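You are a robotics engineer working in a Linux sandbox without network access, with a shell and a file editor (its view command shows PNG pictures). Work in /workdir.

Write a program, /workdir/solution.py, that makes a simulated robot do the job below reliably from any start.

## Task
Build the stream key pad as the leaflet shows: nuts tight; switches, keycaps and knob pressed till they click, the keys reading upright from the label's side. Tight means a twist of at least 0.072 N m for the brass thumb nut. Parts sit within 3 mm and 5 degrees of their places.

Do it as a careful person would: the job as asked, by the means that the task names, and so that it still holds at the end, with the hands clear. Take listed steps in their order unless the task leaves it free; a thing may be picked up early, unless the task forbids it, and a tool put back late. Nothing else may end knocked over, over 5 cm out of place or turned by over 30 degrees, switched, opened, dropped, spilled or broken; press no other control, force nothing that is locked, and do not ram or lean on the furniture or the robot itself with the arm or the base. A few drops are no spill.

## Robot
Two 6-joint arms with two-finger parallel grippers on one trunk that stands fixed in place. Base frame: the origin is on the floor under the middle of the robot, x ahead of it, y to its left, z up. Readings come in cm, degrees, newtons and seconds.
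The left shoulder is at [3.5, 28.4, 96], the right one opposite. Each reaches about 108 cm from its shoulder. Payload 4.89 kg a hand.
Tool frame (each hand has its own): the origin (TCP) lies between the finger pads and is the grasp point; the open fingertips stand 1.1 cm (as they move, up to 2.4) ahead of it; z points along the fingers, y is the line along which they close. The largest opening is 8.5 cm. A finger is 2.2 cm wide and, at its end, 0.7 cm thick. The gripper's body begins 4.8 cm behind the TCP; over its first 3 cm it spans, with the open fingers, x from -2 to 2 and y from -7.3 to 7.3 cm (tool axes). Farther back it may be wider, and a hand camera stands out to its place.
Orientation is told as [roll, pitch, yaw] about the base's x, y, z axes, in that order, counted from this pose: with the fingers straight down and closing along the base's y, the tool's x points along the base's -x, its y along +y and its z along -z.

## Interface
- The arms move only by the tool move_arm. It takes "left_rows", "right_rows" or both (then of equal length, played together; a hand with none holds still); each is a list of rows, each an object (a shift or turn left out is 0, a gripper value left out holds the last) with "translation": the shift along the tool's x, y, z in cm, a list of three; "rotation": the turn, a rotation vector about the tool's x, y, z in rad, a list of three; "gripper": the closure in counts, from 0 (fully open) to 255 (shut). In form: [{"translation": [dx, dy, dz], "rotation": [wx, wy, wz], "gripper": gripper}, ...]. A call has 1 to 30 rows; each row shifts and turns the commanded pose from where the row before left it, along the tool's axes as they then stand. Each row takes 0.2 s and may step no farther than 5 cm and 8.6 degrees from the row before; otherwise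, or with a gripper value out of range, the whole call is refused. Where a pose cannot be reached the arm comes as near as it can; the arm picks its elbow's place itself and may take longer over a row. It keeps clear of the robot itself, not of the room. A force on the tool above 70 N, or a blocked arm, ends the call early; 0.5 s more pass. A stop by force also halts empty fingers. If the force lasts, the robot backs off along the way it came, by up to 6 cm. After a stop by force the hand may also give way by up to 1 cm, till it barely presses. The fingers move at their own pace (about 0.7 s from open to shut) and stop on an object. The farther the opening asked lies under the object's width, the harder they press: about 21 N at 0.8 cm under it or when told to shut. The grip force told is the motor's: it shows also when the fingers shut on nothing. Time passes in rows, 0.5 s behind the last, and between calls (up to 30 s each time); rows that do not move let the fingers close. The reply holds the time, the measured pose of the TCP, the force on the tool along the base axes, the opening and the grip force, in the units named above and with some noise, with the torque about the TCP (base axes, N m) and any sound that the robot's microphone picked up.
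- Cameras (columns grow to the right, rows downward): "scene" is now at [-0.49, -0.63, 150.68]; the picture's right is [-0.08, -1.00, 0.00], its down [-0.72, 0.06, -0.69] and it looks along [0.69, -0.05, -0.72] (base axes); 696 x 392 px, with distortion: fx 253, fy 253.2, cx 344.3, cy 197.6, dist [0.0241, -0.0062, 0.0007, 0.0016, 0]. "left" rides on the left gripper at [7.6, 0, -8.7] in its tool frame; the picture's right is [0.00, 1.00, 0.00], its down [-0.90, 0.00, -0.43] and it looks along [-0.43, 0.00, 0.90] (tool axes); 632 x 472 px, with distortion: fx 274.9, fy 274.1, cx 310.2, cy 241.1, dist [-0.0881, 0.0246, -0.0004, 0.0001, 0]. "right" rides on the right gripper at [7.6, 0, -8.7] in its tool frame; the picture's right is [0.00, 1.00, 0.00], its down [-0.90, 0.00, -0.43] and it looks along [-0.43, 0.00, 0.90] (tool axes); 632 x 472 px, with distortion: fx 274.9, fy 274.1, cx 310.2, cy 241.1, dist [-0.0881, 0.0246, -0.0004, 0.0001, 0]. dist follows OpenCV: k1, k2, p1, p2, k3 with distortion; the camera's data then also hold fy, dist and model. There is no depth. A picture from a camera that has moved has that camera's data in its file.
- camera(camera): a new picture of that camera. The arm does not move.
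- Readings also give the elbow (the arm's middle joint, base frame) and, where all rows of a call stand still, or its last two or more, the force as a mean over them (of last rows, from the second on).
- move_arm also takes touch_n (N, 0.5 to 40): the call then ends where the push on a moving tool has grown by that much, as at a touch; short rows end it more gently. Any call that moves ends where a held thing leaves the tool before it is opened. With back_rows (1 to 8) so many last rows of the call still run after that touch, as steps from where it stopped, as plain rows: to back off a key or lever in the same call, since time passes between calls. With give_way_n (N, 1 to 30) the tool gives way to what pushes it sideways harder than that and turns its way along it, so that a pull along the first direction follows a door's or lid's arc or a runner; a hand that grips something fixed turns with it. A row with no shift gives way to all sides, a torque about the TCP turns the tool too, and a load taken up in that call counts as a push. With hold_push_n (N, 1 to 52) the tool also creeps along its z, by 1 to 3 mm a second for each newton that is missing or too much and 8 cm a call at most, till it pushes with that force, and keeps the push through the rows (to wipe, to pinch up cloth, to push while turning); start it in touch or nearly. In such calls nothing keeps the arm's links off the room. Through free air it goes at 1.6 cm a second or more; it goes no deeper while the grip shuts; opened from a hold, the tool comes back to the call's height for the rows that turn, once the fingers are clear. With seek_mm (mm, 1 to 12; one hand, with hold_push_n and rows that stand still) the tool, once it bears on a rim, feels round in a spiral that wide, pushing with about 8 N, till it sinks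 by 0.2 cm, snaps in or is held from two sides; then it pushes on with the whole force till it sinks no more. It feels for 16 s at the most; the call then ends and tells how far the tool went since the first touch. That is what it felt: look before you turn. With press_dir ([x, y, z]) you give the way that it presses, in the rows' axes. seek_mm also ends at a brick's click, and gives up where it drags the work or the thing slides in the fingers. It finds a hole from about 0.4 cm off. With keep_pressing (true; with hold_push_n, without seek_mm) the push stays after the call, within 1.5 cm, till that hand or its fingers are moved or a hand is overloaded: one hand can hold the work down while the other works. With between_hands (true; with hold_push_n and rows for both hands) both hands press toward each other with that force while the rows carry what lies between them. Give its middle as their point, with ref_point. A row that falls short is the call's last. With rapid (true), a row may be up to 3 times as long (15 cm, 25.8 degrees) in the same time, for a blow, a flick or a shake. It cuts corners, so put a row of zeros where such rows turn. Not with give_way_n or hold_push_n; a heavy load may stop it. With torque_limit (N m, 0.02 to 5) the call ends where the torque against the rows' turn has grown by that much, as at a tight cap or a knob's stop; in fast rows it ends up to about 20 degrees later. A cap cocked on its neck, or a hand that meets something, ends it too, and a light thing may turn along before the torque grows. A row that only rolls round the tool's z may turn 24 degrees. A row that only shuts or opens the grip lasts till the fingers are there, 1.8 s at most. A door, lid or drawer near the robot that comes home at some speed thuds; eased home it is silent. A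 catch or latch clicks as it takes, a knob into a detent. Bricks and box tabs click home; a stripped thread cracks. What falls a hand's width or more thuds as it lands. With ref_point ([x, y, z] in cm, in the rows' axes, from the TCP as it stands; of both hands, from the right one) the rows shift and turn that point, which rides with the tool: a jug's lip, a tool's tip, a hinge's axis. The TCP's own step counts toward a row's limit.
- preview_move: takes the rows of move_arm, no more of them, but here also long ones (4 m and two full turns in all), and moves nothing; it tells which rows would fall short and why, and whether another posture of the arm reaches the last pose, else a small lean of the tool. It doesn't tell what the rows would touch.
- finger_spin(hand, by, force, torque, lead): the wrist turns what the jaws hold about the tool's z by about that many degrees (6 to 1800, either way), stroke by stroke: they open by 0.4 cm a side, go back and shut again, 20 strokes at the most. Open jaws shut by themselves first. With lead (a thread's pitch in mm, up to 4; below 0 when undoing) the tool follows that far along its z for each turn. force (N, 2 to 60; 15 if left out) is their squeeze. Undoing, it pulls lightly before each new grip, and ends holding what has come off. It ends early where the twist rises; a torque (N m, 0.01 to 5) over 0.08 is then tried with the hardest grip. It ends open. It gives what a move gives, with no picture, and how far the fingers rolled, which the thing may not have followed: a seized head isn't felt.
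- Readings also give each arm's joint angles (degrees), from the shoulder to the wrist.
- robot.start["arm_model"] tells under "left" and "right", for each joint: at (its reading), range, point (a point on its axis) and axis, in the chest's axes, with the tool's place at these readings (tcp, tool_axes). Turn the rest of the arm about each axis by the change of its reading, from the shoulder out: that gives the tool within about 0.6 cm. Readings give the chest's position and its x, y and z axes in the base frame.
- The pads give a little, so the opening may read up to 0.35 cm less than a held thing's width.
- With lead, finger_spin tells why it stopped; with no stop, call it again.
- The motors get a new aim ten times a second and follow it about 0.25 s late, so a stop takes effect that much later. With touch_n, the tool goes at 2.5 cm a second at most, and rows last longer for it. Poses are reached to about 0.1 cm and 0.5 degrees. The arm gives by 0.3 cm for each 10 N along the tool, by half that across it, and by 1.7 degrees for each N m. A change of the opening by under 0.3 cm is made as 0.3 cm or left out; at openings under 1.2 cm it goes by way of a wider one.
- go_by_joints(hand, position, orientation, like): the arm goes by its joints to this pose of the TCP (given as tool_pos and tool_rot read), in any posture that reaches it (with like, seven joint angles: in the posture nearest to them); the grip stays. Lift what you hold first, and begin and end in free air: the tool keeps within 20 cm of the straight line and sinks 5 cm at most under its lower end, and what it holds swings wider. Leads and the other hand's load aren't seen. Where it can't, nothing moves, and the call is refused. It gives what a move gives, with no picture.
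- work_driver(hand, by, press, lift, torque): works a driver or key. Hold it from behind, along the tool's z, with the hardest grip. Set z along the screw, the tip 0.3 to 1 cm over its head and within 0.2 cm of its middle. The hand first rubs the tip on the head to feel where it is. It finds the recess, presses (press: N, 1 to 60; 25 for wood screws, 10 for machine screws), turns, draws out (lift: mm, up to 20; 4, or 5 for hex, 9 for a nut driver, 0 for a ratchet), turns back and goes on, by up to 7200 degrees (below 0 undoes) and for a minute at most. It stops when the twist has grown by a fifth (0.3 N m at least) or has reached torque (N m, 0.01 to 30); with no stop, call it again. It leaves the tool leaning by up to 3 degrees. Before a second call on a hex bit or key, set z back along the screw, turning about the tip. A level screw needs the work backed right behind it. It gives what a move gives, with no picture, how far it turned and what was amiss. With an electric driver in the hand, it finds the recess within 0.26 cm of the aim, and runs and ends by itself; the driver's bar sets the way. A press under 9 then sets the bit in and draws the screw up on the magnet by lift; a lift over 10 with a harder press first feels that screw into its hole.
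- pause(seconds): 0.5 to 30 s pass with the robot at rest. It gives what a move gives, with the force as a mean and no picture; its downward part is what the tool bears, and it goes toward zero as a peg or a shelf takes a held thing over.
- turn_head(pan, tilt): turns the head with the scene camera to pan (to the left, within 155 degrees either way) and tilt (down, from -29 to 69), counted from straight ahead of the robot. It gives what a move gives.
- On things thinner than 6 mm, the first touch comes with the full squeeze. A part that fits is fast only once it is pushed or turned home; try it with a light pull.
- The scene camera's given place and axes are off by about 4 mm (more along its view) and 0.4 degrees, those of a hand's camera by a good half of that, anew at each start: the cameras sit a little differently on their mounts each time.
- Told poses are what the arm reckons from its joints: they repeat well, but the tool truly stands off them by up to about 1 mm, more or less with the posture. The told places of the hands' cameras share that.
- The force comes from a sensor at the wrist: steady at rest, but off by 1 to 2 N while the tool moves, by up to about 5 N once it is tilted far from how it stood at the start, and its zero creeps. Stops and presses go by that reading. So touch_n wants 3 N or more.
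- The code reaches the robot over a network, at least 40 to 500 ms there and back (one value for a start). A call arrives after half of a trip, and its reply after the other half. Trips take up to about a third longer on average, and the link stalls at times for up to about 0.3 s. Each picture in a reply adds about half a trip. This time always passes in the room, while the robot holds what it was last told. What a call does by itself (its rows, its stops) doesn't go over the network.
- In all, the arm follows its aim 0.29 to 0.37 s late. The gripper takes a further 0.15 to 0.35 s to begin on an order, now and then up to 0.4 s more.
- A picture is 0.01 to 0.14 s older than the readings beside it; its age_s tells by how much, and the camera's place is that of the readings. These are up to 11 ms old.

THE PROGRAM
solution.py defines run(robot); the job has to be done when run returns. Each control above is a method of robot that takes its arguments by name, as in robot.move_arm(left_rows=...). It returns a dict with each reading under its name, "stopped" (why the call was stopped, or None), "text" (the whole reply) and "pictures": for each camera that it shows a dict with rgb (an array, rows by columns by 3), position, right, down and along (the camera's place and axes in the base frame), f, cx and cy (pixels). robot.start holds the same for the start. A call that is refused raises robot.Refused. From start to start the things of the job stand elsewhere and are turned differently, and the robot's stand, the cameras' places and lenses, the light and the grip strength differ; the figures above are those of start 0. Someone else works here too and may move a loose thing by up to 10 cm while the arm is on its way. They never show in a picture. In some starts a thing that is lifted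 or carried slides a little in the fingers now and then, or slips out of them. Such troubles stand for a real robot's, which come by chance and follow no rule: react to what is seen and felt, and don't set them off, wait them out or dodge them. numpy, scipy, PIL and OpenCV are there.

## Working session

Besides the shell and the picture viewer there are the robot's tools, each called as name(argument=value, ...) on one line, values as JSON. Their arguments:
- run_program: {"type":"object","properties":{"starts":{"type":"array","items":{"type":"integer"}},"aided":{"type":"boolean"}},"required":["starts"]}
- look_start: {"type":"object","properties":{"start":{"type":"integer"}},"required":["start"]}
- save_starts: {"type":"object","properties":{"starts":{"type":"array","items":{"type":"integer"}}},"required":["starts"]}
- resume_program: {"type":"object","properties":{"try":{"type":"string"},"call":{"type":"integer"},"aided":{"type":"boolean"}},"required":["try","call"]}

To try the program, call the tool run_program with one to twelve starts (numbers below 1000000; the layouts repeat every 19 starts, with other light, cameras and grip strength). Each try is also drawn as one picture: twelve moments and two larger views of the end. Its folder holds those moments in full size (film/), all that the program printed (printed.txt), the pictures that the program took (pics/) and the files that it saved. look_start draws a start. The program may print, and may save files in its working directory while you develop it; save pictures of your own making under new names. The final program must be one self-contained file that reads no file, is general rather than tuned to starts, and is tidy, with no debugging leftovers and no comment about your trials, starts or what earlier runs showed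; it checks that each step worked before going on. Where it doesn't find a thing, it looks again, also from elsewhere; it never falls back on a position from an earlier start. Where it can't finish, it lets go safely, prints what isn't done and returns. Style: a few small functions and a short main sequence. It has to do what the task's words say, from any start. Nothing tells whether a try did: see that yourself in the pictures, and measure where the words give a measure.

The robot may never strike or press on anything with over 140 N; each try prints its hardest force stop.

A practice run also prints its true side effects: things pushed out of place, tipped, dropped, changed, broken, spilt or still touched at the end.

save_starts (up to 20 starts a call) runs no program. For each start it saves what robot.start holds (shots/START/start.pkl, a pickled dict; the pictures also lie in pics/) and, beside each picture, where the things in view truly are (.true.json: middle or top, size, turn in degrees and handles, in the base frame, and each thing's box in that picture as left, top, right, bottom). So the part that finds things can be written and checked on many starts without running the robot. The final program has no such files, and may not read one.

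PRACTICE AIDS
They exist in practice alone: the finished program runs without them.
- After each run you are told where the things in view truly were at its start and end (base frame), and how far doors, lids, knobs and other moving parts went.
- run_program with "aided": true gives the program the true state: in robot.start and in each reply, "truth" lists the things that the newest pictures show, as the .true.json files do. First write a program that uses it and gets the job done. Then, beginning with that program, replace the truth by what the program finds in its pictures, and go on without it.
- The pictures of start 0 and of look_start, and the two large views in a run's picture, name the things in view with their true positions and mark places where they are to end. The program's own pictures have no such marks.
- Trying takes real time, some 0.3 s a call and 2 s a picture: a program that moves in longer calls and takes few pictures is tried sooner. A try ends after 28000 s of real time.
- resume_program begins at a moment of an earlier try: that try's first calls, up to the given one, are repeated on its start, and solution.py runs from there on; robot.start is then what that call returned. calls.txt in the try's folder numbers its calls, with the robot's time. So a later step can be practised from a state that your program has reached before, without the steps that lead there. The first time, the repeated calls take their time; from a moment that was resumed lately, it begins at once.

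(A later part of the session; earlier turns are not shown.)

View /workdir/scratch/a.png

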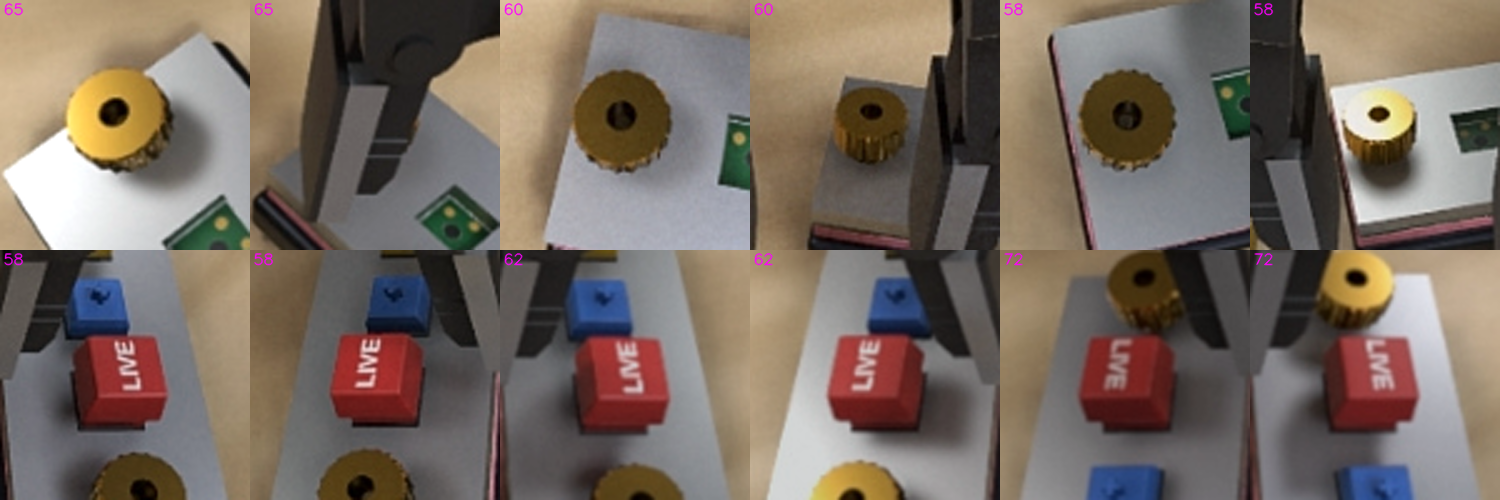

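```bash
cd /workdir && wc -l src/*.py && cat src/a_head.py src/b_models.py src/c_vision.py
```

```text
   78 src/a_head.py
  104 src/b_models.py
  200 src/c_vision.py
  225 src/d_find.py
  130 src/e_hand.py
   48 src/f_look.py
  121 src/g_bench.py
  141 src/h_plan.py
  344 src/i_job.py
 1391 total
"""Builds the stream key pad: base, foam, circuit board, plate, nuts, switches, keycaps, knob.

Lengths are in cm and angles in degrees. A pose is a 4 x 4 matrix; a part's origin is the middle of its
underside, with x to the right and y to the back as one sees the finished pad from the label's side.
"""
from collections import namedtuple
from copy import copy
from itertools import product

import cv2
import numpy as np
from scipy.optimize import least_squares
from scipy.spatial.distance import cdist
from scipy.spatial.transform import Rotation


class Failed(Exception):
    """A step did not work."""


# ---------------------------------------------------------------- geometry

def pose(at=(0, 0, 0), yaw=0.0, pitch=0.0, roll=0.0):
    T = np.eye(4)
    T[:3, :3] = Rotation.from_euler('xyz', [roll, pitch, yaw], degrees=True).as_matrix()
    T[:3, 3] = at
    return T


def twist(d):
    """The pose that shifts by d[:3] and turns by the rotation vector d[3:] (rad)."""
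    T = pose(d[:3])
    T[:3, :3] = Rotation.from_rotvec(d[3:6]).as_matrix()
    return T


def untwist(T):
    return np.r_[T[:3, 3], Rotation.from_matrix(T[:3, :3]).as_rotvec()]


def apply(T, points):
    return np.asarray(points, float) @ T[:3, :3].T + T[:3, 3]


def wrap(angle, period=360):
    return (angle + period / 2) % period - period / 2


def yaw_of(T):
    return np.degrees(np.arctan2(T[1, 0], T[0, 0]))


def tilt_of(T):
    return np.degrees(np.arccos(np.clip(T[2, 2], -1, 1)))


def rectangle(length, width, z, x=0.0):
    return np.array([[x + a * length / 2, b * width / 2, z] for a, b in ((1, 1), (-1, 1), (-1, -1), (1, -1))])


def circle(diameter, z, x=0.0):
    a = np.linspace(0, 2 * np.pi, 24, endpoint=False)
    return np.c_[x + diameter / 2 * np.cos(a), diameter / 2 * np.sin(a), np.full(24, z)]


def block(length, width, z0, z1, x=0.0):
    return np.r_[rectangle(length, width, z0, x), rectangle(length, width, z1, x)]


def drum(diameter, z0, z1, x=0.0):
    return np.r_[circle(diameter, z0, x), circle(diameter, z1, x)]


def taper(*levels):
    return np.concatenate([rectangle(width, width, z) for width, z in levels])


inv, norm = np.linalg.inv, np.linalg.norm


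# ---------------------------------------------------------------- the kit and the hand

TABLE, BOARD, HOVER = 72.0, 72.7, 80.3  # heights of the table, the kit board and a hand that carries something
STUDS, KEYS, SHAFT = (-7.4, 7.4), {'red': -4.6, 'blue': -2.1, 'yellow': 0.4}, 4.1
BASE_TOP, PLATE_TOP, STUD_TOP = 1.4, 2.45, 3.0

Shape = namedtuple('Shape', 'solids rims', defaults=[()])  # convex solids, and loops drawn on top faces
Part = namedtuple('Part', 'kind colour seat')  # the seat is its place on the finished pad


def stud_holes(diameter, z):
    return [circle(diameter, z, x) for x in STUDS]


SHAPES = {
    'kit board': Shape([block(60, 30, -0.7, 0)]),
    'rails': Shape([block(0.8, 22, 0, 0.8, x) + (0, 1.5, 0) for x in (-16, -25)]),
    'base': Shape([np.r_[block(17.17, 5.27, 0.4, 1.26), block(16.89, 5.55, 0.4, 1.26), block(16.89, 5.27, 0.26, BASE_TOP)]]
                  + [drum(0.45, BASE_TOP, STUD_TOP, x) for x in STUDS]),
    'foam': Shape([block(16.76, 4.76, 0, 0.4)], stud_holes(0.6, 0.4)),
    'circuit board': Shape([block(16.76, 4.76, 0, 0.16), block(1.15, 1.15, 0.16, 0.8, SHAFT), drum(0.6, 0.8, 1.8, SHAFT)],
                           stud_holes(0.63, 0.16)),
    'plate': Shape([block(16.8, 4.8, 0, 0.5)], stud_holes(0.59, 0.5) + [circle(1.8, 0.5, SHAFT), rectangle(16.8, 4.8, 0.5)]
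                   + [rectangle(1.41, 1.41, 0.5, x) for x in KEYS.values()]),
    'nut': Shape([np.r_[drum(1.85, 0.47, 1.18), drum(1.69, 0.41, 1.27)], drum(1.25, 0, 0.41)], [circle(0.52, 1.27)]),
    'switch': Shape([taper((1.36, 0.56), (1.48, 0.7), (1.48, 0.95), (1.22, 1.18)), taper((0.34, 1.18), (0.34, 1.53)),
                     taper((1.56, 0.5), (1.56, 0.56)), taper((1.13, 0), (1.34, 0.13), (1.34, 0.5))]),
    'keycap': Shape([taper((1.73, 0), (1.57, 0.87), (1.44, 0.95))]),
    'knob': Shape([np.r_[drum(2.14, 0, 1.52), circle(2.02, 1.66)]], [circle(1.82, 1.66)]),
}
SYMMETRY = {'base': 180, 'foam': 180, 'circuit board': 360, 'plate': 360, 'nut': 0, 'switch': 90, 'keycap': 360, 'knob': 0}

# width between the fingers, height of the grip's middle, how far the fingertips go past it, how far the part gives
Grip = namedtuple('Grip', 'width middle depth give', defaults=[0])
GRIPS = {'base': Grip(5.55, 0.9, 0.4), 'foam': Grip(4.76, 0.2, 0.2, 0.7), 'circuit board': Grip(4.76, 0.08, 0.33),
         'plate': Grip(4.8, 0.25, 0.25), 'nut': Grip(1.85, 0.85, 0.6), 'switch': Grip(1.5, 0.8, 0.2),
         'keycap': Grip(1.72, 0.45, 0.3), 'knob': Grip(2.14, 0.8, 0.5)}

BASE = Part('base', 'dark', (0, 0, 0))
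LAYERS = [Part('foam', 'pink', (0, 0, BASE_TOP)), Part('circuit board', 'green', (0, 0, 1.77)), Part('plate', 'grey', (0, 0, 1.95))]
NUTS = [Part('nut', 'brass', (x, 0, PLATE_TOP)) for x in STUDS]
SWITCHES = [Part('switch', colour, (x, 0, 1.96)) for colour, x in KEYS.items()]
KEYCAPS = [Part('keycap', colour, (x, 0, 3.12)) for colour, x in KEYS.items()]
KNOB = Part('knob', 'dark', (SHAFT, 0, 2.85))

LEGENDS = {  # the pen strokes of LIVE, CLIP and MUTE, as x, y, x, y, ... in tenths of a millimetre
    'red': [(-57, 16, -57, -15, -36, -15), (-26, 17, -26, -17), (-12, 17, 3, -16, 18, 17),
            (55, 15, 32, 15, 32, -15, 55, -15), (32, 0, 52, 0)],
    'blue': [(-33, 9, -45, 16, -57, 9, -57, -9, -45, -16, -33, -9), (-20, 17, -20, -15, 0, -15), (10, 17, 10, -17),
             (26, -17, 26, 15, 46, 15, 52, 6, 46, -2, 26, -2)],
    'yellow': [(-58, -13, -58, 13, -46, -12, -34, 13, -34, -13), (-21, 13, -21, -8, -11, -13, -1, -8, -1, 13),
               (7, 12, 28, 12), (17, 12, 17, -13), (56, 12, 37, 12, 37, -12, 56, -12), (37, 0, 54, 0)],
}

DOWN = pose(pitch=180)
MOUNT = np.array([[0, -0.9028, -0.4301, 7.562], [1, 0, 0, 0], [0, -0.4301, 0.9028, -8.717], [0, 0, 0, 1]])
FINGER = np.array([(-1.07, 4.25, -2.43), (-1.07, 4.25, 1.07), (0.88, 4.25, 1.07), (0.88, 5.08, 1.07), (0.88, 5.08, -2.43),
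                   (0.88, 4.55, -2.43), (0.88, 4.55, 1.07), (0.88, 4.55, -2.43)])  # an open finger's edges, in the tool frame


def corners(kind):
    return np.concatenate(SHAPES[kind].solids)


def title(part):
    return f'{part.colour} {part.kind}' if part.colour in KEYS else part.kind


def is_long(part):
    return np.ptp(corners(part.kind)[:, 0]) > 10


def stack(top):
    """The shape of the base with the layers up to `top`."""
    if top == BASE:
        return SHAPES['base']
    solids, rims = ([piece + top.seat for piece in pieces] for pieces in SHAPES[top.kind])
    height = solids[0][:, 2].max()
    return Shape([SHAPES['base'].solids[0], block(16.78, 4.78, BASE_TOP, height), *solids[1:]], rims + [rectangle(16.78, 4.78, height)])


def fingertip(opening):
    """How far the fingertips stand ahead of the TCP."""
    return np.sqrt(5.715 ** 2 - (opening / 2 - 0.55) ** 2) - 3.305


def hand_solids(opening):
    """Pads, links and body of a gripper, in its tool frame."""
    y, z = opening / 2, fingertip(opening)
    pad = [(1.1, y, z), (1.1, y + 0.75, z), (1.1, y, z - 3.8), (1.1, y + 1.4, z - 2.6), (1.1, y + 1.4, z - 3.8)]
    link = [(1.95, y + 0.2, z - 4.3), (1.95, y + 0.9, z - 3.5), (1.4, y + 3.1, z - 4.5), (1.4, y + 3.6, z - 5.5),
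            (1.95, 0.5, -8.0), (1.0, 5.0 + y / 2, -7.5)]
    solids = [np.array([(a * px, side * py, pz) for px, py, pz in part for a in (1, -1)])
              for part in (pad, link) for side in (1, -1)]
    return solids + [np.r_[block(4.0, 4.0, -8.0, -5.2), block(6.5, 7.5, -8.0, -7.0)]]


def hand_points(opening):
    """Points all over a gripper and its camera, in the tool frame."""
    solids = hand_solids(opening) + [block(5, 6, -12, -7, MOUNT[0, 3])]
    return np.concatenate([s[i] + part * (s[j] - s[i]) for s in solids for i, j in [np.triu_indices(len(s), 1)]
                           for part in np.linspace(0, 1, 5)])


# ---------------------------------------------------------------- pictures and model fitting

class View:
    """A picture of a hand's camera. `hidden` marks what the hand, or what it holds, covers."""

    def __init__(self, picture, opening, mount_error, gain):
        self.rgb = (picture['rgb'] * gain).astype(np.float32)
        self.focal = np.array([picture['f'], picture['fy']])
        self.centre = np.array([picture['cx'], picture['cy']])
        self.dist = np.array(picture['dist'], float)
        self.told = pose(picture['position'])
        self.told[:3, :3] = Rotation.from_matrix(np.c_[picture['right'], picture['down'], picture['along']]).as_matrix()
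        self.tool = self.told @ inv(MOUNT)
        self.pose = self.told @ mount_error
        self.hidden = np.zeros(self.rgb.shape[:2], np.uint8)
        self.hide(hand_solids(opening), self.tool)

    def project(self, points):
        c = (np.asarray(points, float) - self.pose[:3, 3]) @ self.pose[:3, :3]
        x, y = np.moveaxis(c[..., :2] / np.maximum(c[..., 2:], 0.3), -1, 0)
        r = np.minimum(x * x + y * y, 3.0)
        k1, k2, p1, p2 = self.dist[:4]
        k = 1 + r * (k1 + r * k2)
        bent = [x * k + 2 * p1 * x * y + p2 * (r + 2 * x * x), y * k + p1 * (r + 2 * y * y) + 2 * p2 * x * y]
        return np.stack(bent, -1) * self.focal + self.centre

    def rays(self, pixels):
        """Unit directions in the camera's own axes."""
        flat = (np.reshape(pixels, (-1, 1, 2)) - self.centre) / self.focal
        d = np.c_[cv2.undistortPoints(flat, np.eye(3), self.dist)[:, 0], np.ones(len(flat))]
        return d / norm(d, axis=1)[:, None]

    def on_level(self, pixels, z):
        d = self.rays(pixels) @ self.pose[:3, :3].T
        return self.pose[:3, 3] + d * (z - self.pose[2, 3]) / np.minimum(d[:, 2:], -1e-3)

    def sample(self, pixels, image=None):
        u, v = np.moveaxis(pixels.astype(np.float32), -1, 0)
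        return cv2.remap(self.rgb if image is None else image, u, v, cv2.INTER_CUBIC, borderMode=cv2.BORDER_REPLICATE)

    def shows(self, pixels):
        size = np.array(self.hidden.shape[::-1])
        at = np.clip(pixels, 0, size - 1).astype(int)
        return ((pixels > 4) & (pixels < size - 5)).all(-1) & (self.hidden[at[..., 1], at[..., 0]] == 0)

    def hide(self, solids, T):
        for solid in solids:
            hull = cv2.convexHull(self.project(apply(T, solid)).round().astype(np.int32))
            cv2.fillConvexPoly(self.hidden, hull, 1)
            cv2.polylines(self.hidden, [hull], True, 1, 7)


def outline(shape, T, view):
    """Points along the edges of a shape that the view should show, and the edges' directions (part's frame)."""
    def flat(points):
        c = apply(inv(view.pose) @ T, points)
        return c[:, :2] / np.maximum(c[:, 2:], 0.3) * view.focal

    loops = [s[cv2.convexHull(flat(s).astype(np.float32), returnPoints=False).ravel()] for s in shape.solids] + list(shape.rims)
    levels = [(s[:, 2].min() + s[:, 2].max()) / 2 for s in (*shape.solids, *shape.rims)]
    eye = (inv(T) @ view.pose)[2, 3]
    points, directions = [], []
    for loop, level in zip(loops, levels):
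        sides = np.roll(loop, -1, 0) - loop
        length = norm(flat(loop + sides) - flat(loop), axis=1)
        ends = np.r_[0, np.cumsum(length)]
        along = np.arange(1, ends[-1], max(2, ends[-1] / 300))
        i = np.searchsorted(ends, along) - 1
        p = loop[i] + ((along - ends[i]) / length[i])[:, None] * sides[i]
        keep = (length[i] < 8) | (np.minimum(along - ends[i], ends[i + 1] - along) > 1.5)
        for cover, cover_level in zip(loops[:len(shape.solids)], levels):
            if (cover_level - level) * (eye - level) > 0:
                corners = flat(cover)
                d = np.roll(corners, -1, 0) - corners
                out = np.c_[d[:, 1], -d[:, 0]] / (norm(d, axis=1)[:, None] + 1e-9)
                keep &= ((flat(p)[:, None] - corners) * out).sum(2).max(1) > 0.3
        points.append(p[keep])
        directions.append(sides[i][keep] / norm(sides[i][keep], axis=1)[:, None])
    return np.concatenate(points), np.concatenate(directions)


def find_edges(shape, T, view, reach):
    """For each outline point in view: the nearest clear edge in the picture, its normal and its weight."""
    points, directions = outline(shape, T, view)
    seen = view.shows(view.project(apply(T, points)))
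    points, directions = points[seen], directions[seen]
    if not len(points):
        return points, np.zeros((0, 2)), np.zeros((0, 2)), np.zeros(0)
    pixels = view.project(apply(T, points))
    along = view.project(apply(T, points + 0.01 * directions)) - pixels
    along /= norm(along, axis=1)[:, None] + 1e-12
    normal = along[:, ::-1] * [1, -1]
    steps = np.arange(-reach - 1, reach + 1.01, 0.5)
    line = pixels[:, None] + steps[:, None] * normal[:, None]
    colour = sum(view.sample(line + a * along[:, None]) for a in (-1, 0, 1)) / 3
    slope = norm(colour[:, 2:] - colour[:, :-2], axis=2)
    before, here, after, steps = slope[:, :-2], slope[:, 1:-1], slope[:, 2:], steps[2:-2]
    score = (here >= before) * (here > after) * np.sqrt(here) * np.exp(-(steps / reach) ** 2)
    best = np.arange(len(points)), score.argmax(1)
    shift = steps[best[1]] + 0.25 * np.clip((before - after) / np.minimum(before + after - 2 * here, -1e-6), -1, 1)[best]
    weight = (score[best] > 0) * np.clip((here[best] - 4) / 12, 0, 1)
    return points, pixels + shift[:, None] * normal, normal, weight


FIXED = 1e-5
FREE = (0.5, 0.5, 0.5, 0.2, 0.2, 0.2)
LEVEL = (1, 1, 0.3, FIXED, FIXED, 0.2)
PLANAR = (1, 1, FIXED, FIXED, FIXED, 0.2)


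def fit(shape, T, views, slack, reaches=(6, 4, 3, 2, 1.5)):
    """Moves a pose, within `slack` (cm and rad, part's axes), onto the pictures' edges.

    Returns it with the share of the outline that lies on an edge."""
    first, stiffness, share = T, 1 / np.square(slack), 0.0
    for reach in reaches:
        edges = [(view, *find_edges(shape, T, view, reach)) for view in views]
        weight = np.concatenate([e[4] for e in edges])
        if len(weight) < 12:
            return T, 0.0

        def misses(at):
            return np.concatenate([((v.project(apply(at, p)) - found) * n).sum(1) for v, p, found, n, _ in edges])

        miss = misses(T)
        J = np.stack([misses(T @ twist(d)) - miss for d in 1e-4 * np.eye(6)], 1) / 1e-4
        step, drift = np.zeros(6), untwist(inv(first) @ T)
        for width in (reach, reach / 2, reach / 3, reach / 4):
            w = weight / (1 + ((miss + J @ step) / width) ** 2)
            step = -np.linalg.solve((J.T * w) @ J + np.diag(stiffness), (J.T * w) @ miss + stiffness * drift)
        T = T @ twist(step)
        share = np.mean((np.abs(miss + J @ step) < 0.7) * weight)
    return T, share


def level_grid(T, half_x, half_y, step):
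    """Points in the x-y plane of a pose, as a picture seen from above with x to the right."""
    x, y = np.meshgrid(np.arange(-half_x, half_x + 1e-6, step), np.arange(half_y, -half_y - 1e-6, -step))
    return apply(T, np.stack([x, y, 0 * x], -1))


def landmarks(view, middle):
    """Small features around a place: where they seem to lie, their rays and their looks."""
    grid = level_grid(pose(middle), 15, 15, 0.06)
    pixels = view.project(grid)
    grey = cv2.cvtColor(view.sample(pixels).clip(0, 255).astype(np.uint8), cv2.COLOR_RGB2GRAY)
    mask = cv2.erode(view.shows(pixels).astype(np.uint8), np.ones((15, 15)))
    sift = cv2.SIFT_create(600, contrastThreshold=0.015, enable_precise_upscale=True)
    spots = [cv2.KeyPoint(*k.pt, k.size, 0, 0, k.octave) for k in sift.detect(grey, mask) if k.size < 12]
    spots, looks = sift.compute(grey, list({k.pt: k for k in spots}.values()))
    if not spots:
        raise Failed('the camera shows nothing to calibrate on')
    places = grid[0, 0] + np.array([(k.pt[0], -k.pt[1], 0) for k in spots]) * 0.06
    return places, view.rays(view.project(places)), looks


def solve_mount(views, middle):
    """How the camera sits off its told place, from features that several views share."""
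    marks, pairs = [landmarks(view, middle) for view in views], []
    for i, (places, rays, looks) in enumerate(marks):
        for j, (other_places, other_rays, other_looks) in enumerate(marks[:i]):
            unlike = cdist(looks, other_looks) + 1e3 * (cdist(places, other_places) > 1.5)
            pairs += [(i, j, rays[a], other_rays[b]) for a, b in enumerate(unlike.argmin(1))
                      if unlike[a, b] < 200 and unlike[:, b].argmin() == a]
    if len(pairs) < 40:
        raise Failed('too few features to calibrate the camera')
    i, j, a, b = map(np.array, zip(*pairs))
    spread = np.array([0.25] * 3 + [0.005] * 3)

    def misses(error):
        cameras = np.array([view.told @ twist(error) for view in views])
        one, two = (np.einsum('nij,nj->ni', cameras[k, :3, :3], d) for k, d in ((i, a), (j, b)))
        across = np.cross(cameras[i, :3, 3] - cameras[j, :3, 3], two)
        return np.r_[(one * across).sum(1) / norm(across, axis=1) / 0.0015, error / spread]

    error = np.zeros(6)
    for scale in (8, 3, 1):
        error = least_squares(misses, error, loss='cauchy', f_scale=scale, x_scale=spread).x
    return twist(error)


def align_fingers(views, mount_error):
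    """Shifts a camera's mount error so that the open fingers appear where they are."""
    view = copy(views[0])
    view.rgb, view.hidden, view.pose = np.median([v.rgb for v in views], 0), 0 * view.hidden, view.told @ mount_error
    T, share = fit(Shape([], [FINGER, FINGER * (1, -1, 1)]), view.tool, [view], (0.5, 0.5, 0.5, FIXED, FIXED, FIXED))
    if share < 0.6:
        raise Failed('the fingers do not show clearly')
    return inv(T @ MOUNT) @ view.pose


WOOD = (178, 155, 124)


def white_balance(views, middle):
    """The gains that give the kit board's wood its known colour, and so turn the white table grey at 200."""
    pixels = [view.project(level_grid(pose(middle), 7, 10, 0.3)) for view in views]
    return WOOD / np.median(np.concatenate([v.sample(p)[v.shows(p)] for v, p in zip(views, pixels)]), 0)
```

```bash
cd /workdir && cat src/i_job.py
```

```text
# ---------------------------------------------------------------- finding, taking and setting down

def locate(bench, part):
    """Finds a loose part from close by. Returns the hand that saw it and its pose."""
    for at in [bench.loose[part][:3, 3]] if is_long(part) else bench.places(part):
        hand = hand_for(bench, at, bench.seat(part))
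        if is_long(part):
            T, share = fit_long(part.kind, [bench.loose[part]], close_views(hand, at, 9, 6.5))
            log('  long', title(part), sh(T), share)
            if share > 0.45:
                return hand, T
        else:
            T = identify(part, at, close_views(hand, at, 7.3, 3.6))
            fixed = [bench.seat(other)[:3, 3] for other in bench.mounted if other.kind == part.kind]
            if T is not None and all(norm(T[:3, 3] - seat) > 1 for seat in fixed):
                return hand, T
    raise Failed(f'the {title(part)} is not where it was seen')


def pick_up(bench, hand, part, T, goal):
    grasp, grip = choose_grasp(bench, hand, part, T, goal), GRIPS[part.kind]
    log('grasp', title(part), hand.side, sh(T), 'cost', grasp.cost, 'open', grasp.opening, 'turn', grasp.turn, untwist(inv(T) @ grasp.tool @ DOWN) * K)
    bench.grasps.setdefault(part, []).append(grasp.tool)
    hand.move(backed(grasp.tool, np.clip((HOVER - grasp.tool[2, 3]) / -grasp.tool[2, 2], 4, 8)), opening=grasp.opening)
    hand.move(backed(grasp.tool, 2), step=2)
    if hand.move(grasp.tool, step=0.4, touch_n=4) and norm(hand.pose[:3, 3] - grasp.tool[:3, 3]) > 0.3:
        raise Failed(f'something is in the way of the {title(part)}')
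    hand.set_opening(grip.width - grip.give - 0.9)
    hand.rows([{}])
    if hand.reading('finger_force') < 3 or not -0.45 < grip.width - hand.opening < 0.45 + 1.5 * grip.give:
        raise Failed(f'the fingers missed the {title(part)}')
    held = inv(hand.pose) @ T
    held[1, 3] -= apply(held, (0, 0, grip.middle))[1]
    hand.hold = Hold(part, held, grasp.turn)
    if part == BASE or part not in bench.homes:
        bench.homes[part] = T
    bench.erase(part, T)
    hand.rise()


def let_go(hand):
    """Opens the fingers a little and draws them back."""
    give, hand.hold = GRIPS[hand.hold.part.kind].give if hand.hold else 0, None
    hand.set_opening(min(8.5, hand.opening + 1.3 + 1.5 * give))
    hand.move(backed(hand.pose, 2.5), step=1.5)
    hand.rise()


def set_down(hand, tool):
    hand.move(raised(tool, HOVER - tool[2, 3]))
    hand.move(raised(tool, 2), step=2)
    hand.move(raised(tool, -0.4), step=0.35, touch_n=3)
    let_go(hand)


def set_aside(bench, hand):
    """Puts what a hand holds on a free spot."""
    part, grip, _ = hand.hold
    hand.rise()
    for tool in (resting_poses if is_long(part) else standing_poses)(bench, hand):
        if hand.reaches(tool) and hand.reaches(raised(tool, 5)):
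            bench.set_aside = [apply(tool @ grip, (0, 0, 0.5))]
            return set_down(hand, tool)
    raise Failed(f'there is no room to set the {title(part)} down')


def fetch(bench, part):
    """Returns a hand that holds a part so that it can go to its seat, after as many regrips as that takes."""
    for _ in range(6):
        hand, T = locate(bench, part)
        bench.set_aside = []
        pick_up(bench, hand, part, T, bench.seat(part))
        if hand.hold.turn is not None:
            return hand
        set_aside(bench, hand)
    raise Failed(f'the {title(part)} will not stand upright')


# ---------------------------------------------------------------- measuring the pad and the parts

def covering(views, bench, parts):
    """Marks in the views what some small parts on the pad cover."""
    for view, part in product(views, parts):
        if not is_long(part):
            view.hide(SHAPES[part.kind].solids, bench.seat(part))
    return views


def measure_pad(bench):
    """Finds the pad from close by, and its front by the label."""
    top = bench.top()
    T = bench.seat(top)
    hand = hand_for(bench, T[:3, 3], T)
    T, share = fit_long(top.kind, [T], covering(close_views(hand, T[:3, 3], 9, 6.5), bench, bench.mounted))
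    if share < 0.4:
        raise Failed('the pad is not where it was seen')
    T = max((T @ inv(pose(top.seat)) @ pose(yaw=yaw) for yaw in (0, 180)), key=lambda T: T[:3, 1] @ (T[:3, 3] - hand.shoulder))
    hand.move(viewpoint(hand, apply(T, (0, -7, 0)), 9, yaw_of(T) + 90), opening=8.5)
    bench.pad = T if has_label(T, hand.look()) else T @ pose(yaw=180)
    log('pad', sh(bench.pad), share)
    return hand


def set_up_pad(bench):
    """Makes sure that the pad stands level, free and within reach."""
    for _ in range(4):
        hand, goal = measure_pad(bench), better_pad_pose(bench)
        if goal is None:
            bench.ready = True
            return
        log('move pad to', sh(goal))
        pick_up(bench, hand, BASE, bench.pad, goal)
        bench.pad = goal @ pose(yaw=hand.hold.turn)
        set_down(hand, bench.pad @ inv(hand.hold.grip))
    raise Failed('the pad cannot be brought within reach')


def side_views(hand, tool, pad):
    """Views from either side of a tool pose above the pad."""
    views = []
    for side in (5, -5):
        beside = raised(pose(side * pad[:3, 1]) @ tool, HOVER - tool[2, 3])
        hand.move(beside if hand.reaches(beside) else raised(tool, HOVER - tool[2, 3]), opening=3.0)
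        views.append(hand.look())
        if hand.hold:
            views[-1].hide(SHAPES[hand.hold.part.kind].solids, views[-1].tool @ hand.hold.grip)
    return views


def track_pad(bench, views, parts):
    """Measures the pad, with some parts on it, anew in the frame of the hand that took the views."""
    top = [part for part in [BASE] + parts if is_long(part)][-1]
    T, share = fit(stack(top), bench.pad, covering(views, bench, parts), LEVEL)
    log('track', untwist(inv(bench.pad) @ T) * K, share, 'z', T[2, 3])
    if share < 0.35:
        bench.ready = False
        raise Failed('the pad has moved')
    bench.pad = T


def check_grip(hand):
    """Measures how the part sits in the fingers. They centre and square it, but it may have slid between them."""
    part, grip, _ = hand.hold
    view, shape = hand.look(), SHAPES[part.kind]
    if part.kind == 'foam':
        shape = Shape(*([piece * (1, (hand.opening - 0.1) / GRIPS['foam'].width, 1) for piece in pieces] for pieces in shape))
    if is_long(part):
        T, share = fit(shape, view.tool @ grip, [view], FREE, (9, 6, 4, 3, 2, 1.5))
        log('held', untwist(inv(view.tool @ grip) @ T) * K, share, hand.opening)
        hand.hold, steady = hand.hold._replace(grip=inv(view.tool) @ T), share > 0.4
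    else:
        square = pose(grip[:3, 3]) @ DOWN
        T, share = fit(shape, view.tool @ square, [view], (0.3, FIXED, FIXED, FIXED, 0.03, FIXED))
        slide = untwist(inv(view.tool @ square) @ T)
        log('held', slide * K, share, hand.opening)
        turn = wrap(yaw_of(inv(square) @ grip))
        turn = 90 * round(turn / 90) if SYMMETRY[part.kind] else turn
        hand.hold = hand.hold._replace(grip=square @ pose((slide[0], 0, 0), turn))
        steady = share > (0.25 if part.kind == 'switch' else 0.45) and abs(slide[0]) < 0.3 and abs(slide[4]) < 0.12
        if part.kind == 'keycap':
            log('legend', read_legend(part.colour, T @ pose(yaw=turn), [view]))
            steady &= read_legend(part.colour, T @ pose(yaw=turn), [view]).argmax() == 0
    if not steady:
        hand.hold = hand.hold._replace(grip=grip)
        raise Failed(f'the {title(part)} has shifted in the fingers')


def sits(bench, hand, part, turn=0):
    """Whether a part is seen on its seat. A small one may still stand proud of it."""
    others = [other for other in bench.mounted if other != part]
    views = side_views(hand, tool_over(bench, hand, part, 3), bench.pad)
    seat, shape = bench.seat(part, turn), Shape(SHAPES[part.kind].solids[:3], SHAPES[part.kind].rims)
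    slack = FREE if is_long(part) else LEVEL[:5] + (0.2 if SYMMETRY[part.kind] else FIXED,)
    T, share = max((fit(shape, raised(seat, height), covering(views, bench, others), slack)
                    for height in ((0, 0.5, 1, 1.5) if is_long(part) else (0, 0.4))), key=lambda f: f[1])
    match = share if is_long(part) else np.mean([Patch(part, view, apply(T, (0, 0, 0.7))).overlap(T) for view in views])
    if not is_long(part):
        track_pad(bench, views, others + [part])
    miss = untwist(inv(bench.seat(part, turn)) @ T)
    log('sits', title(part), miss * K, share, match, read_legend(part.colour, T, views) if part.kind == 'keycap' else '')
    return (share > 0.4 and match > 0.4 and norm(miss[:2]) < 0.3 and norm(miss[3:]) < 0.08
            and -0.3 < miss[2] < (0.3 if is_long(part) else 0.7))


# ---------------------------------------------------------------- putting parts on and making them fast

def height_over(hand, tool):
    return hand.pose[2, 3] - tool[2, 3]


def push(hand, force, **options):
    """Presses along the fingers. Returns True if something clicked."""
    text = hand.rows([{}] * 5, hold_push_n=force, **options)['text']
    return 'snap' in text or 'click' in text


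def lower_onto_seat(bench, hand):
    """Brings the held part over its seat and down till it touches. Returns the tool pose that would seat it."""
    def goal():
        return bench.seat(hand.hold.part, hand.hold.turn) @ inv(hand.hold.grip)

    track_pad(bench, side_views(hand, goal(), bench.pad), bench.mounted)
    hand.move(raised(goal(), HOVER - goal()[2, 3]))
    check_grip(hand)
    hand.move(raised(goal(), 2.1), step=1)
    hand.move(raised(goal(), -0.25), step=0.25, touch_n=3)
    log('down', untwist(inv(goal()) @ hand.pose) * K)
    return goal()


def slip_on(hand, goal):
    """Lets the held layer down over the studs, feeling for them if it has come to stand on their tips."""
    if height_over(hand, goal) > 0.55:
        push(hand, 6, seek_mm=3)
        log('sought', untwist(inv(goal) @ hand.pose) * K)
    if height_over(hand, goal) > 0.55:
        raise Failed(f'the {title(hand.hold.part)} does not go over the studs')
    let_go(hand)
    return True


def press_in(hand, goal):
    """Presses the held part onto its seat and lets go. Returns True if it clicked."""
    clicked = push(hand, 6)
    log('pushed', height_over(hand, goal))
    if not clicked and height_over(hand, goal) > 0.27:
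        clicked = push(hand, 10, seek_mm=3)
        log('sought', untwist(inv(goal) @ hand.pose) * K)
        if not clicked and height_over(hand, goal) > 0.27 and 'it sank' not in hand.reply['text']:
            raise Failed(f'the {title(hand.hold.part)} does not go in')
    clicked = clicked or any(push(hand, force) for force in (15, 24))
    log('clicked', clicked, height_over(hand, goal))
    hand.rows([{}])
    let_go(hand)
    return clicked


def spin(hand, angle, torque):
    """Screws a nut on by some angle. Returns True once it resists with the torque."""
    reply = hand.call('finger_spin', hand=hand.side, by=angle, lead=0.7, torque=torque)
    if 'nothing' in reply['text']:
        raise Failed('the nut is not between the fingers')
    return 'rose to the torque' in reply['text']


def screw_tight(hand):
    hand.hold = None
    if not any(spin(hand, 1800, 0.085) for _ in range(4)) or not spin(hand, 90, 0.11):
        raise Failed('the nut does not get tight')
    hand.rise()
    return True


def place(bench, part):
    """Puts a part on its seat. Returns True if it is fast there."""
    hand = fetch(bench, part)
    turn, goal = hand.hold.turn, lower_onto_seat(bench, hand)
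    fast = slip_on(hand, goal) if is_long(part) else screw_tight(hand) if part.kind == 'nut' else press_in(hand, goal)
    if not sits(bench, hand, part, turn):
        raise Failed(f'the {title(part)} does not sit right')
    return fast


def secure(bench, hand, part):
    """Makes fast a part that rests on its seat: a nut by turning it, the others by pressing with the shut fingertips."""
    if part.kind == 'nut':
        tool = closed_on('nut', tool_over(bench, hand, part, GRIPS['nut'].middle), 0.1)
        hand.move(raised(tool, 2.5), opening=3.0)
        if hand.move(tool, step=0.4, touch_n=4) and height_over(hand, tool) > 0.3:
            raise Failed('something is in the way of the nut')
        screw_tight(hand)
    else:
        tool = tool_over(bench, hand, part, corners(part.kind)[:, 2].max() + fingertip(0))
        hand.move(raised(tool, 1.5), opening=0)
        hand.move(raised(tool, -0.4), step=0.25, touch_n=3)
        log('top', height_over(hand, tool))
        push(hand, 32)
        proud = height_over(hand, tool)
        log('pressed', proud)
        hand.rise()
        if abs(proud) > 0.27:
            raise Failed(f'the {title(part)} does not go home')


def seen_on_seat(bench, part):
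    return sits(bench, hand_for(bench, bench.seat(part)[:3, 3], bench.seat(part)), part)


def mount(bench, part):
    """Puts a part on, unless a mishap has left it on its seat already, and makes it fast."""
    if part in bench.grasps and not is_long(part) and seen_on_seat(bench, part) or not place(bench, part) or DEV_SECURE(part):
        secure(bench, bench.working, part)
    bench.mounted.append(part)


def retighten(bench, part):
    """Tries a nut again, as the other one's pull on the foam may have eased it."""
    if not seen_on_seat(bench, part):
        raise Failed('the nut is not on its stud')
    secure(bench, bench.working, part)


# ---------------------------------------------------------------- the job

def free_hands(bench):
    for hand in bench.hands:
        if hand.hold:
            set_aside(bench, hand)
        elif hand.pose[2, 3] < HOVER - 1:
            let_go(hand)


def persist(bench, step, part):
    """Does a step. After a mishap the hands are freed and the table is looked over before it is tried again."""
    for attempt in range(ATTEMPTS):
        try:
            if attempt or bench.picture is None:
                free_hands(bench)
                bench.survey(attempt)
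            if not bench.ready:
                set_up_pad(bench)
            return step(bench, part)
        except Failed as trouble:
            print(trouble); log('TROUBLE', trouble)
    raise Failed(f'giving up on the {title(part)}')


ATTEMPTS = 5
STEPS = [(mount, part) for part in LAYERS + NUTS] + [(retighten, NUTS[0])] + [(mount, part) for part in SWITCHES + KEYCAPS + [KNOB]]


def run(robot):
    bench = Bench(robot)
    try:
        for hand in bench.hands:
            park(hand)
        for step, part in STEPS:
            persist(bench, step, part)
        print('done')
    except Failed as trouble:
        print('not done', trouble)
    park(bench.working)
```

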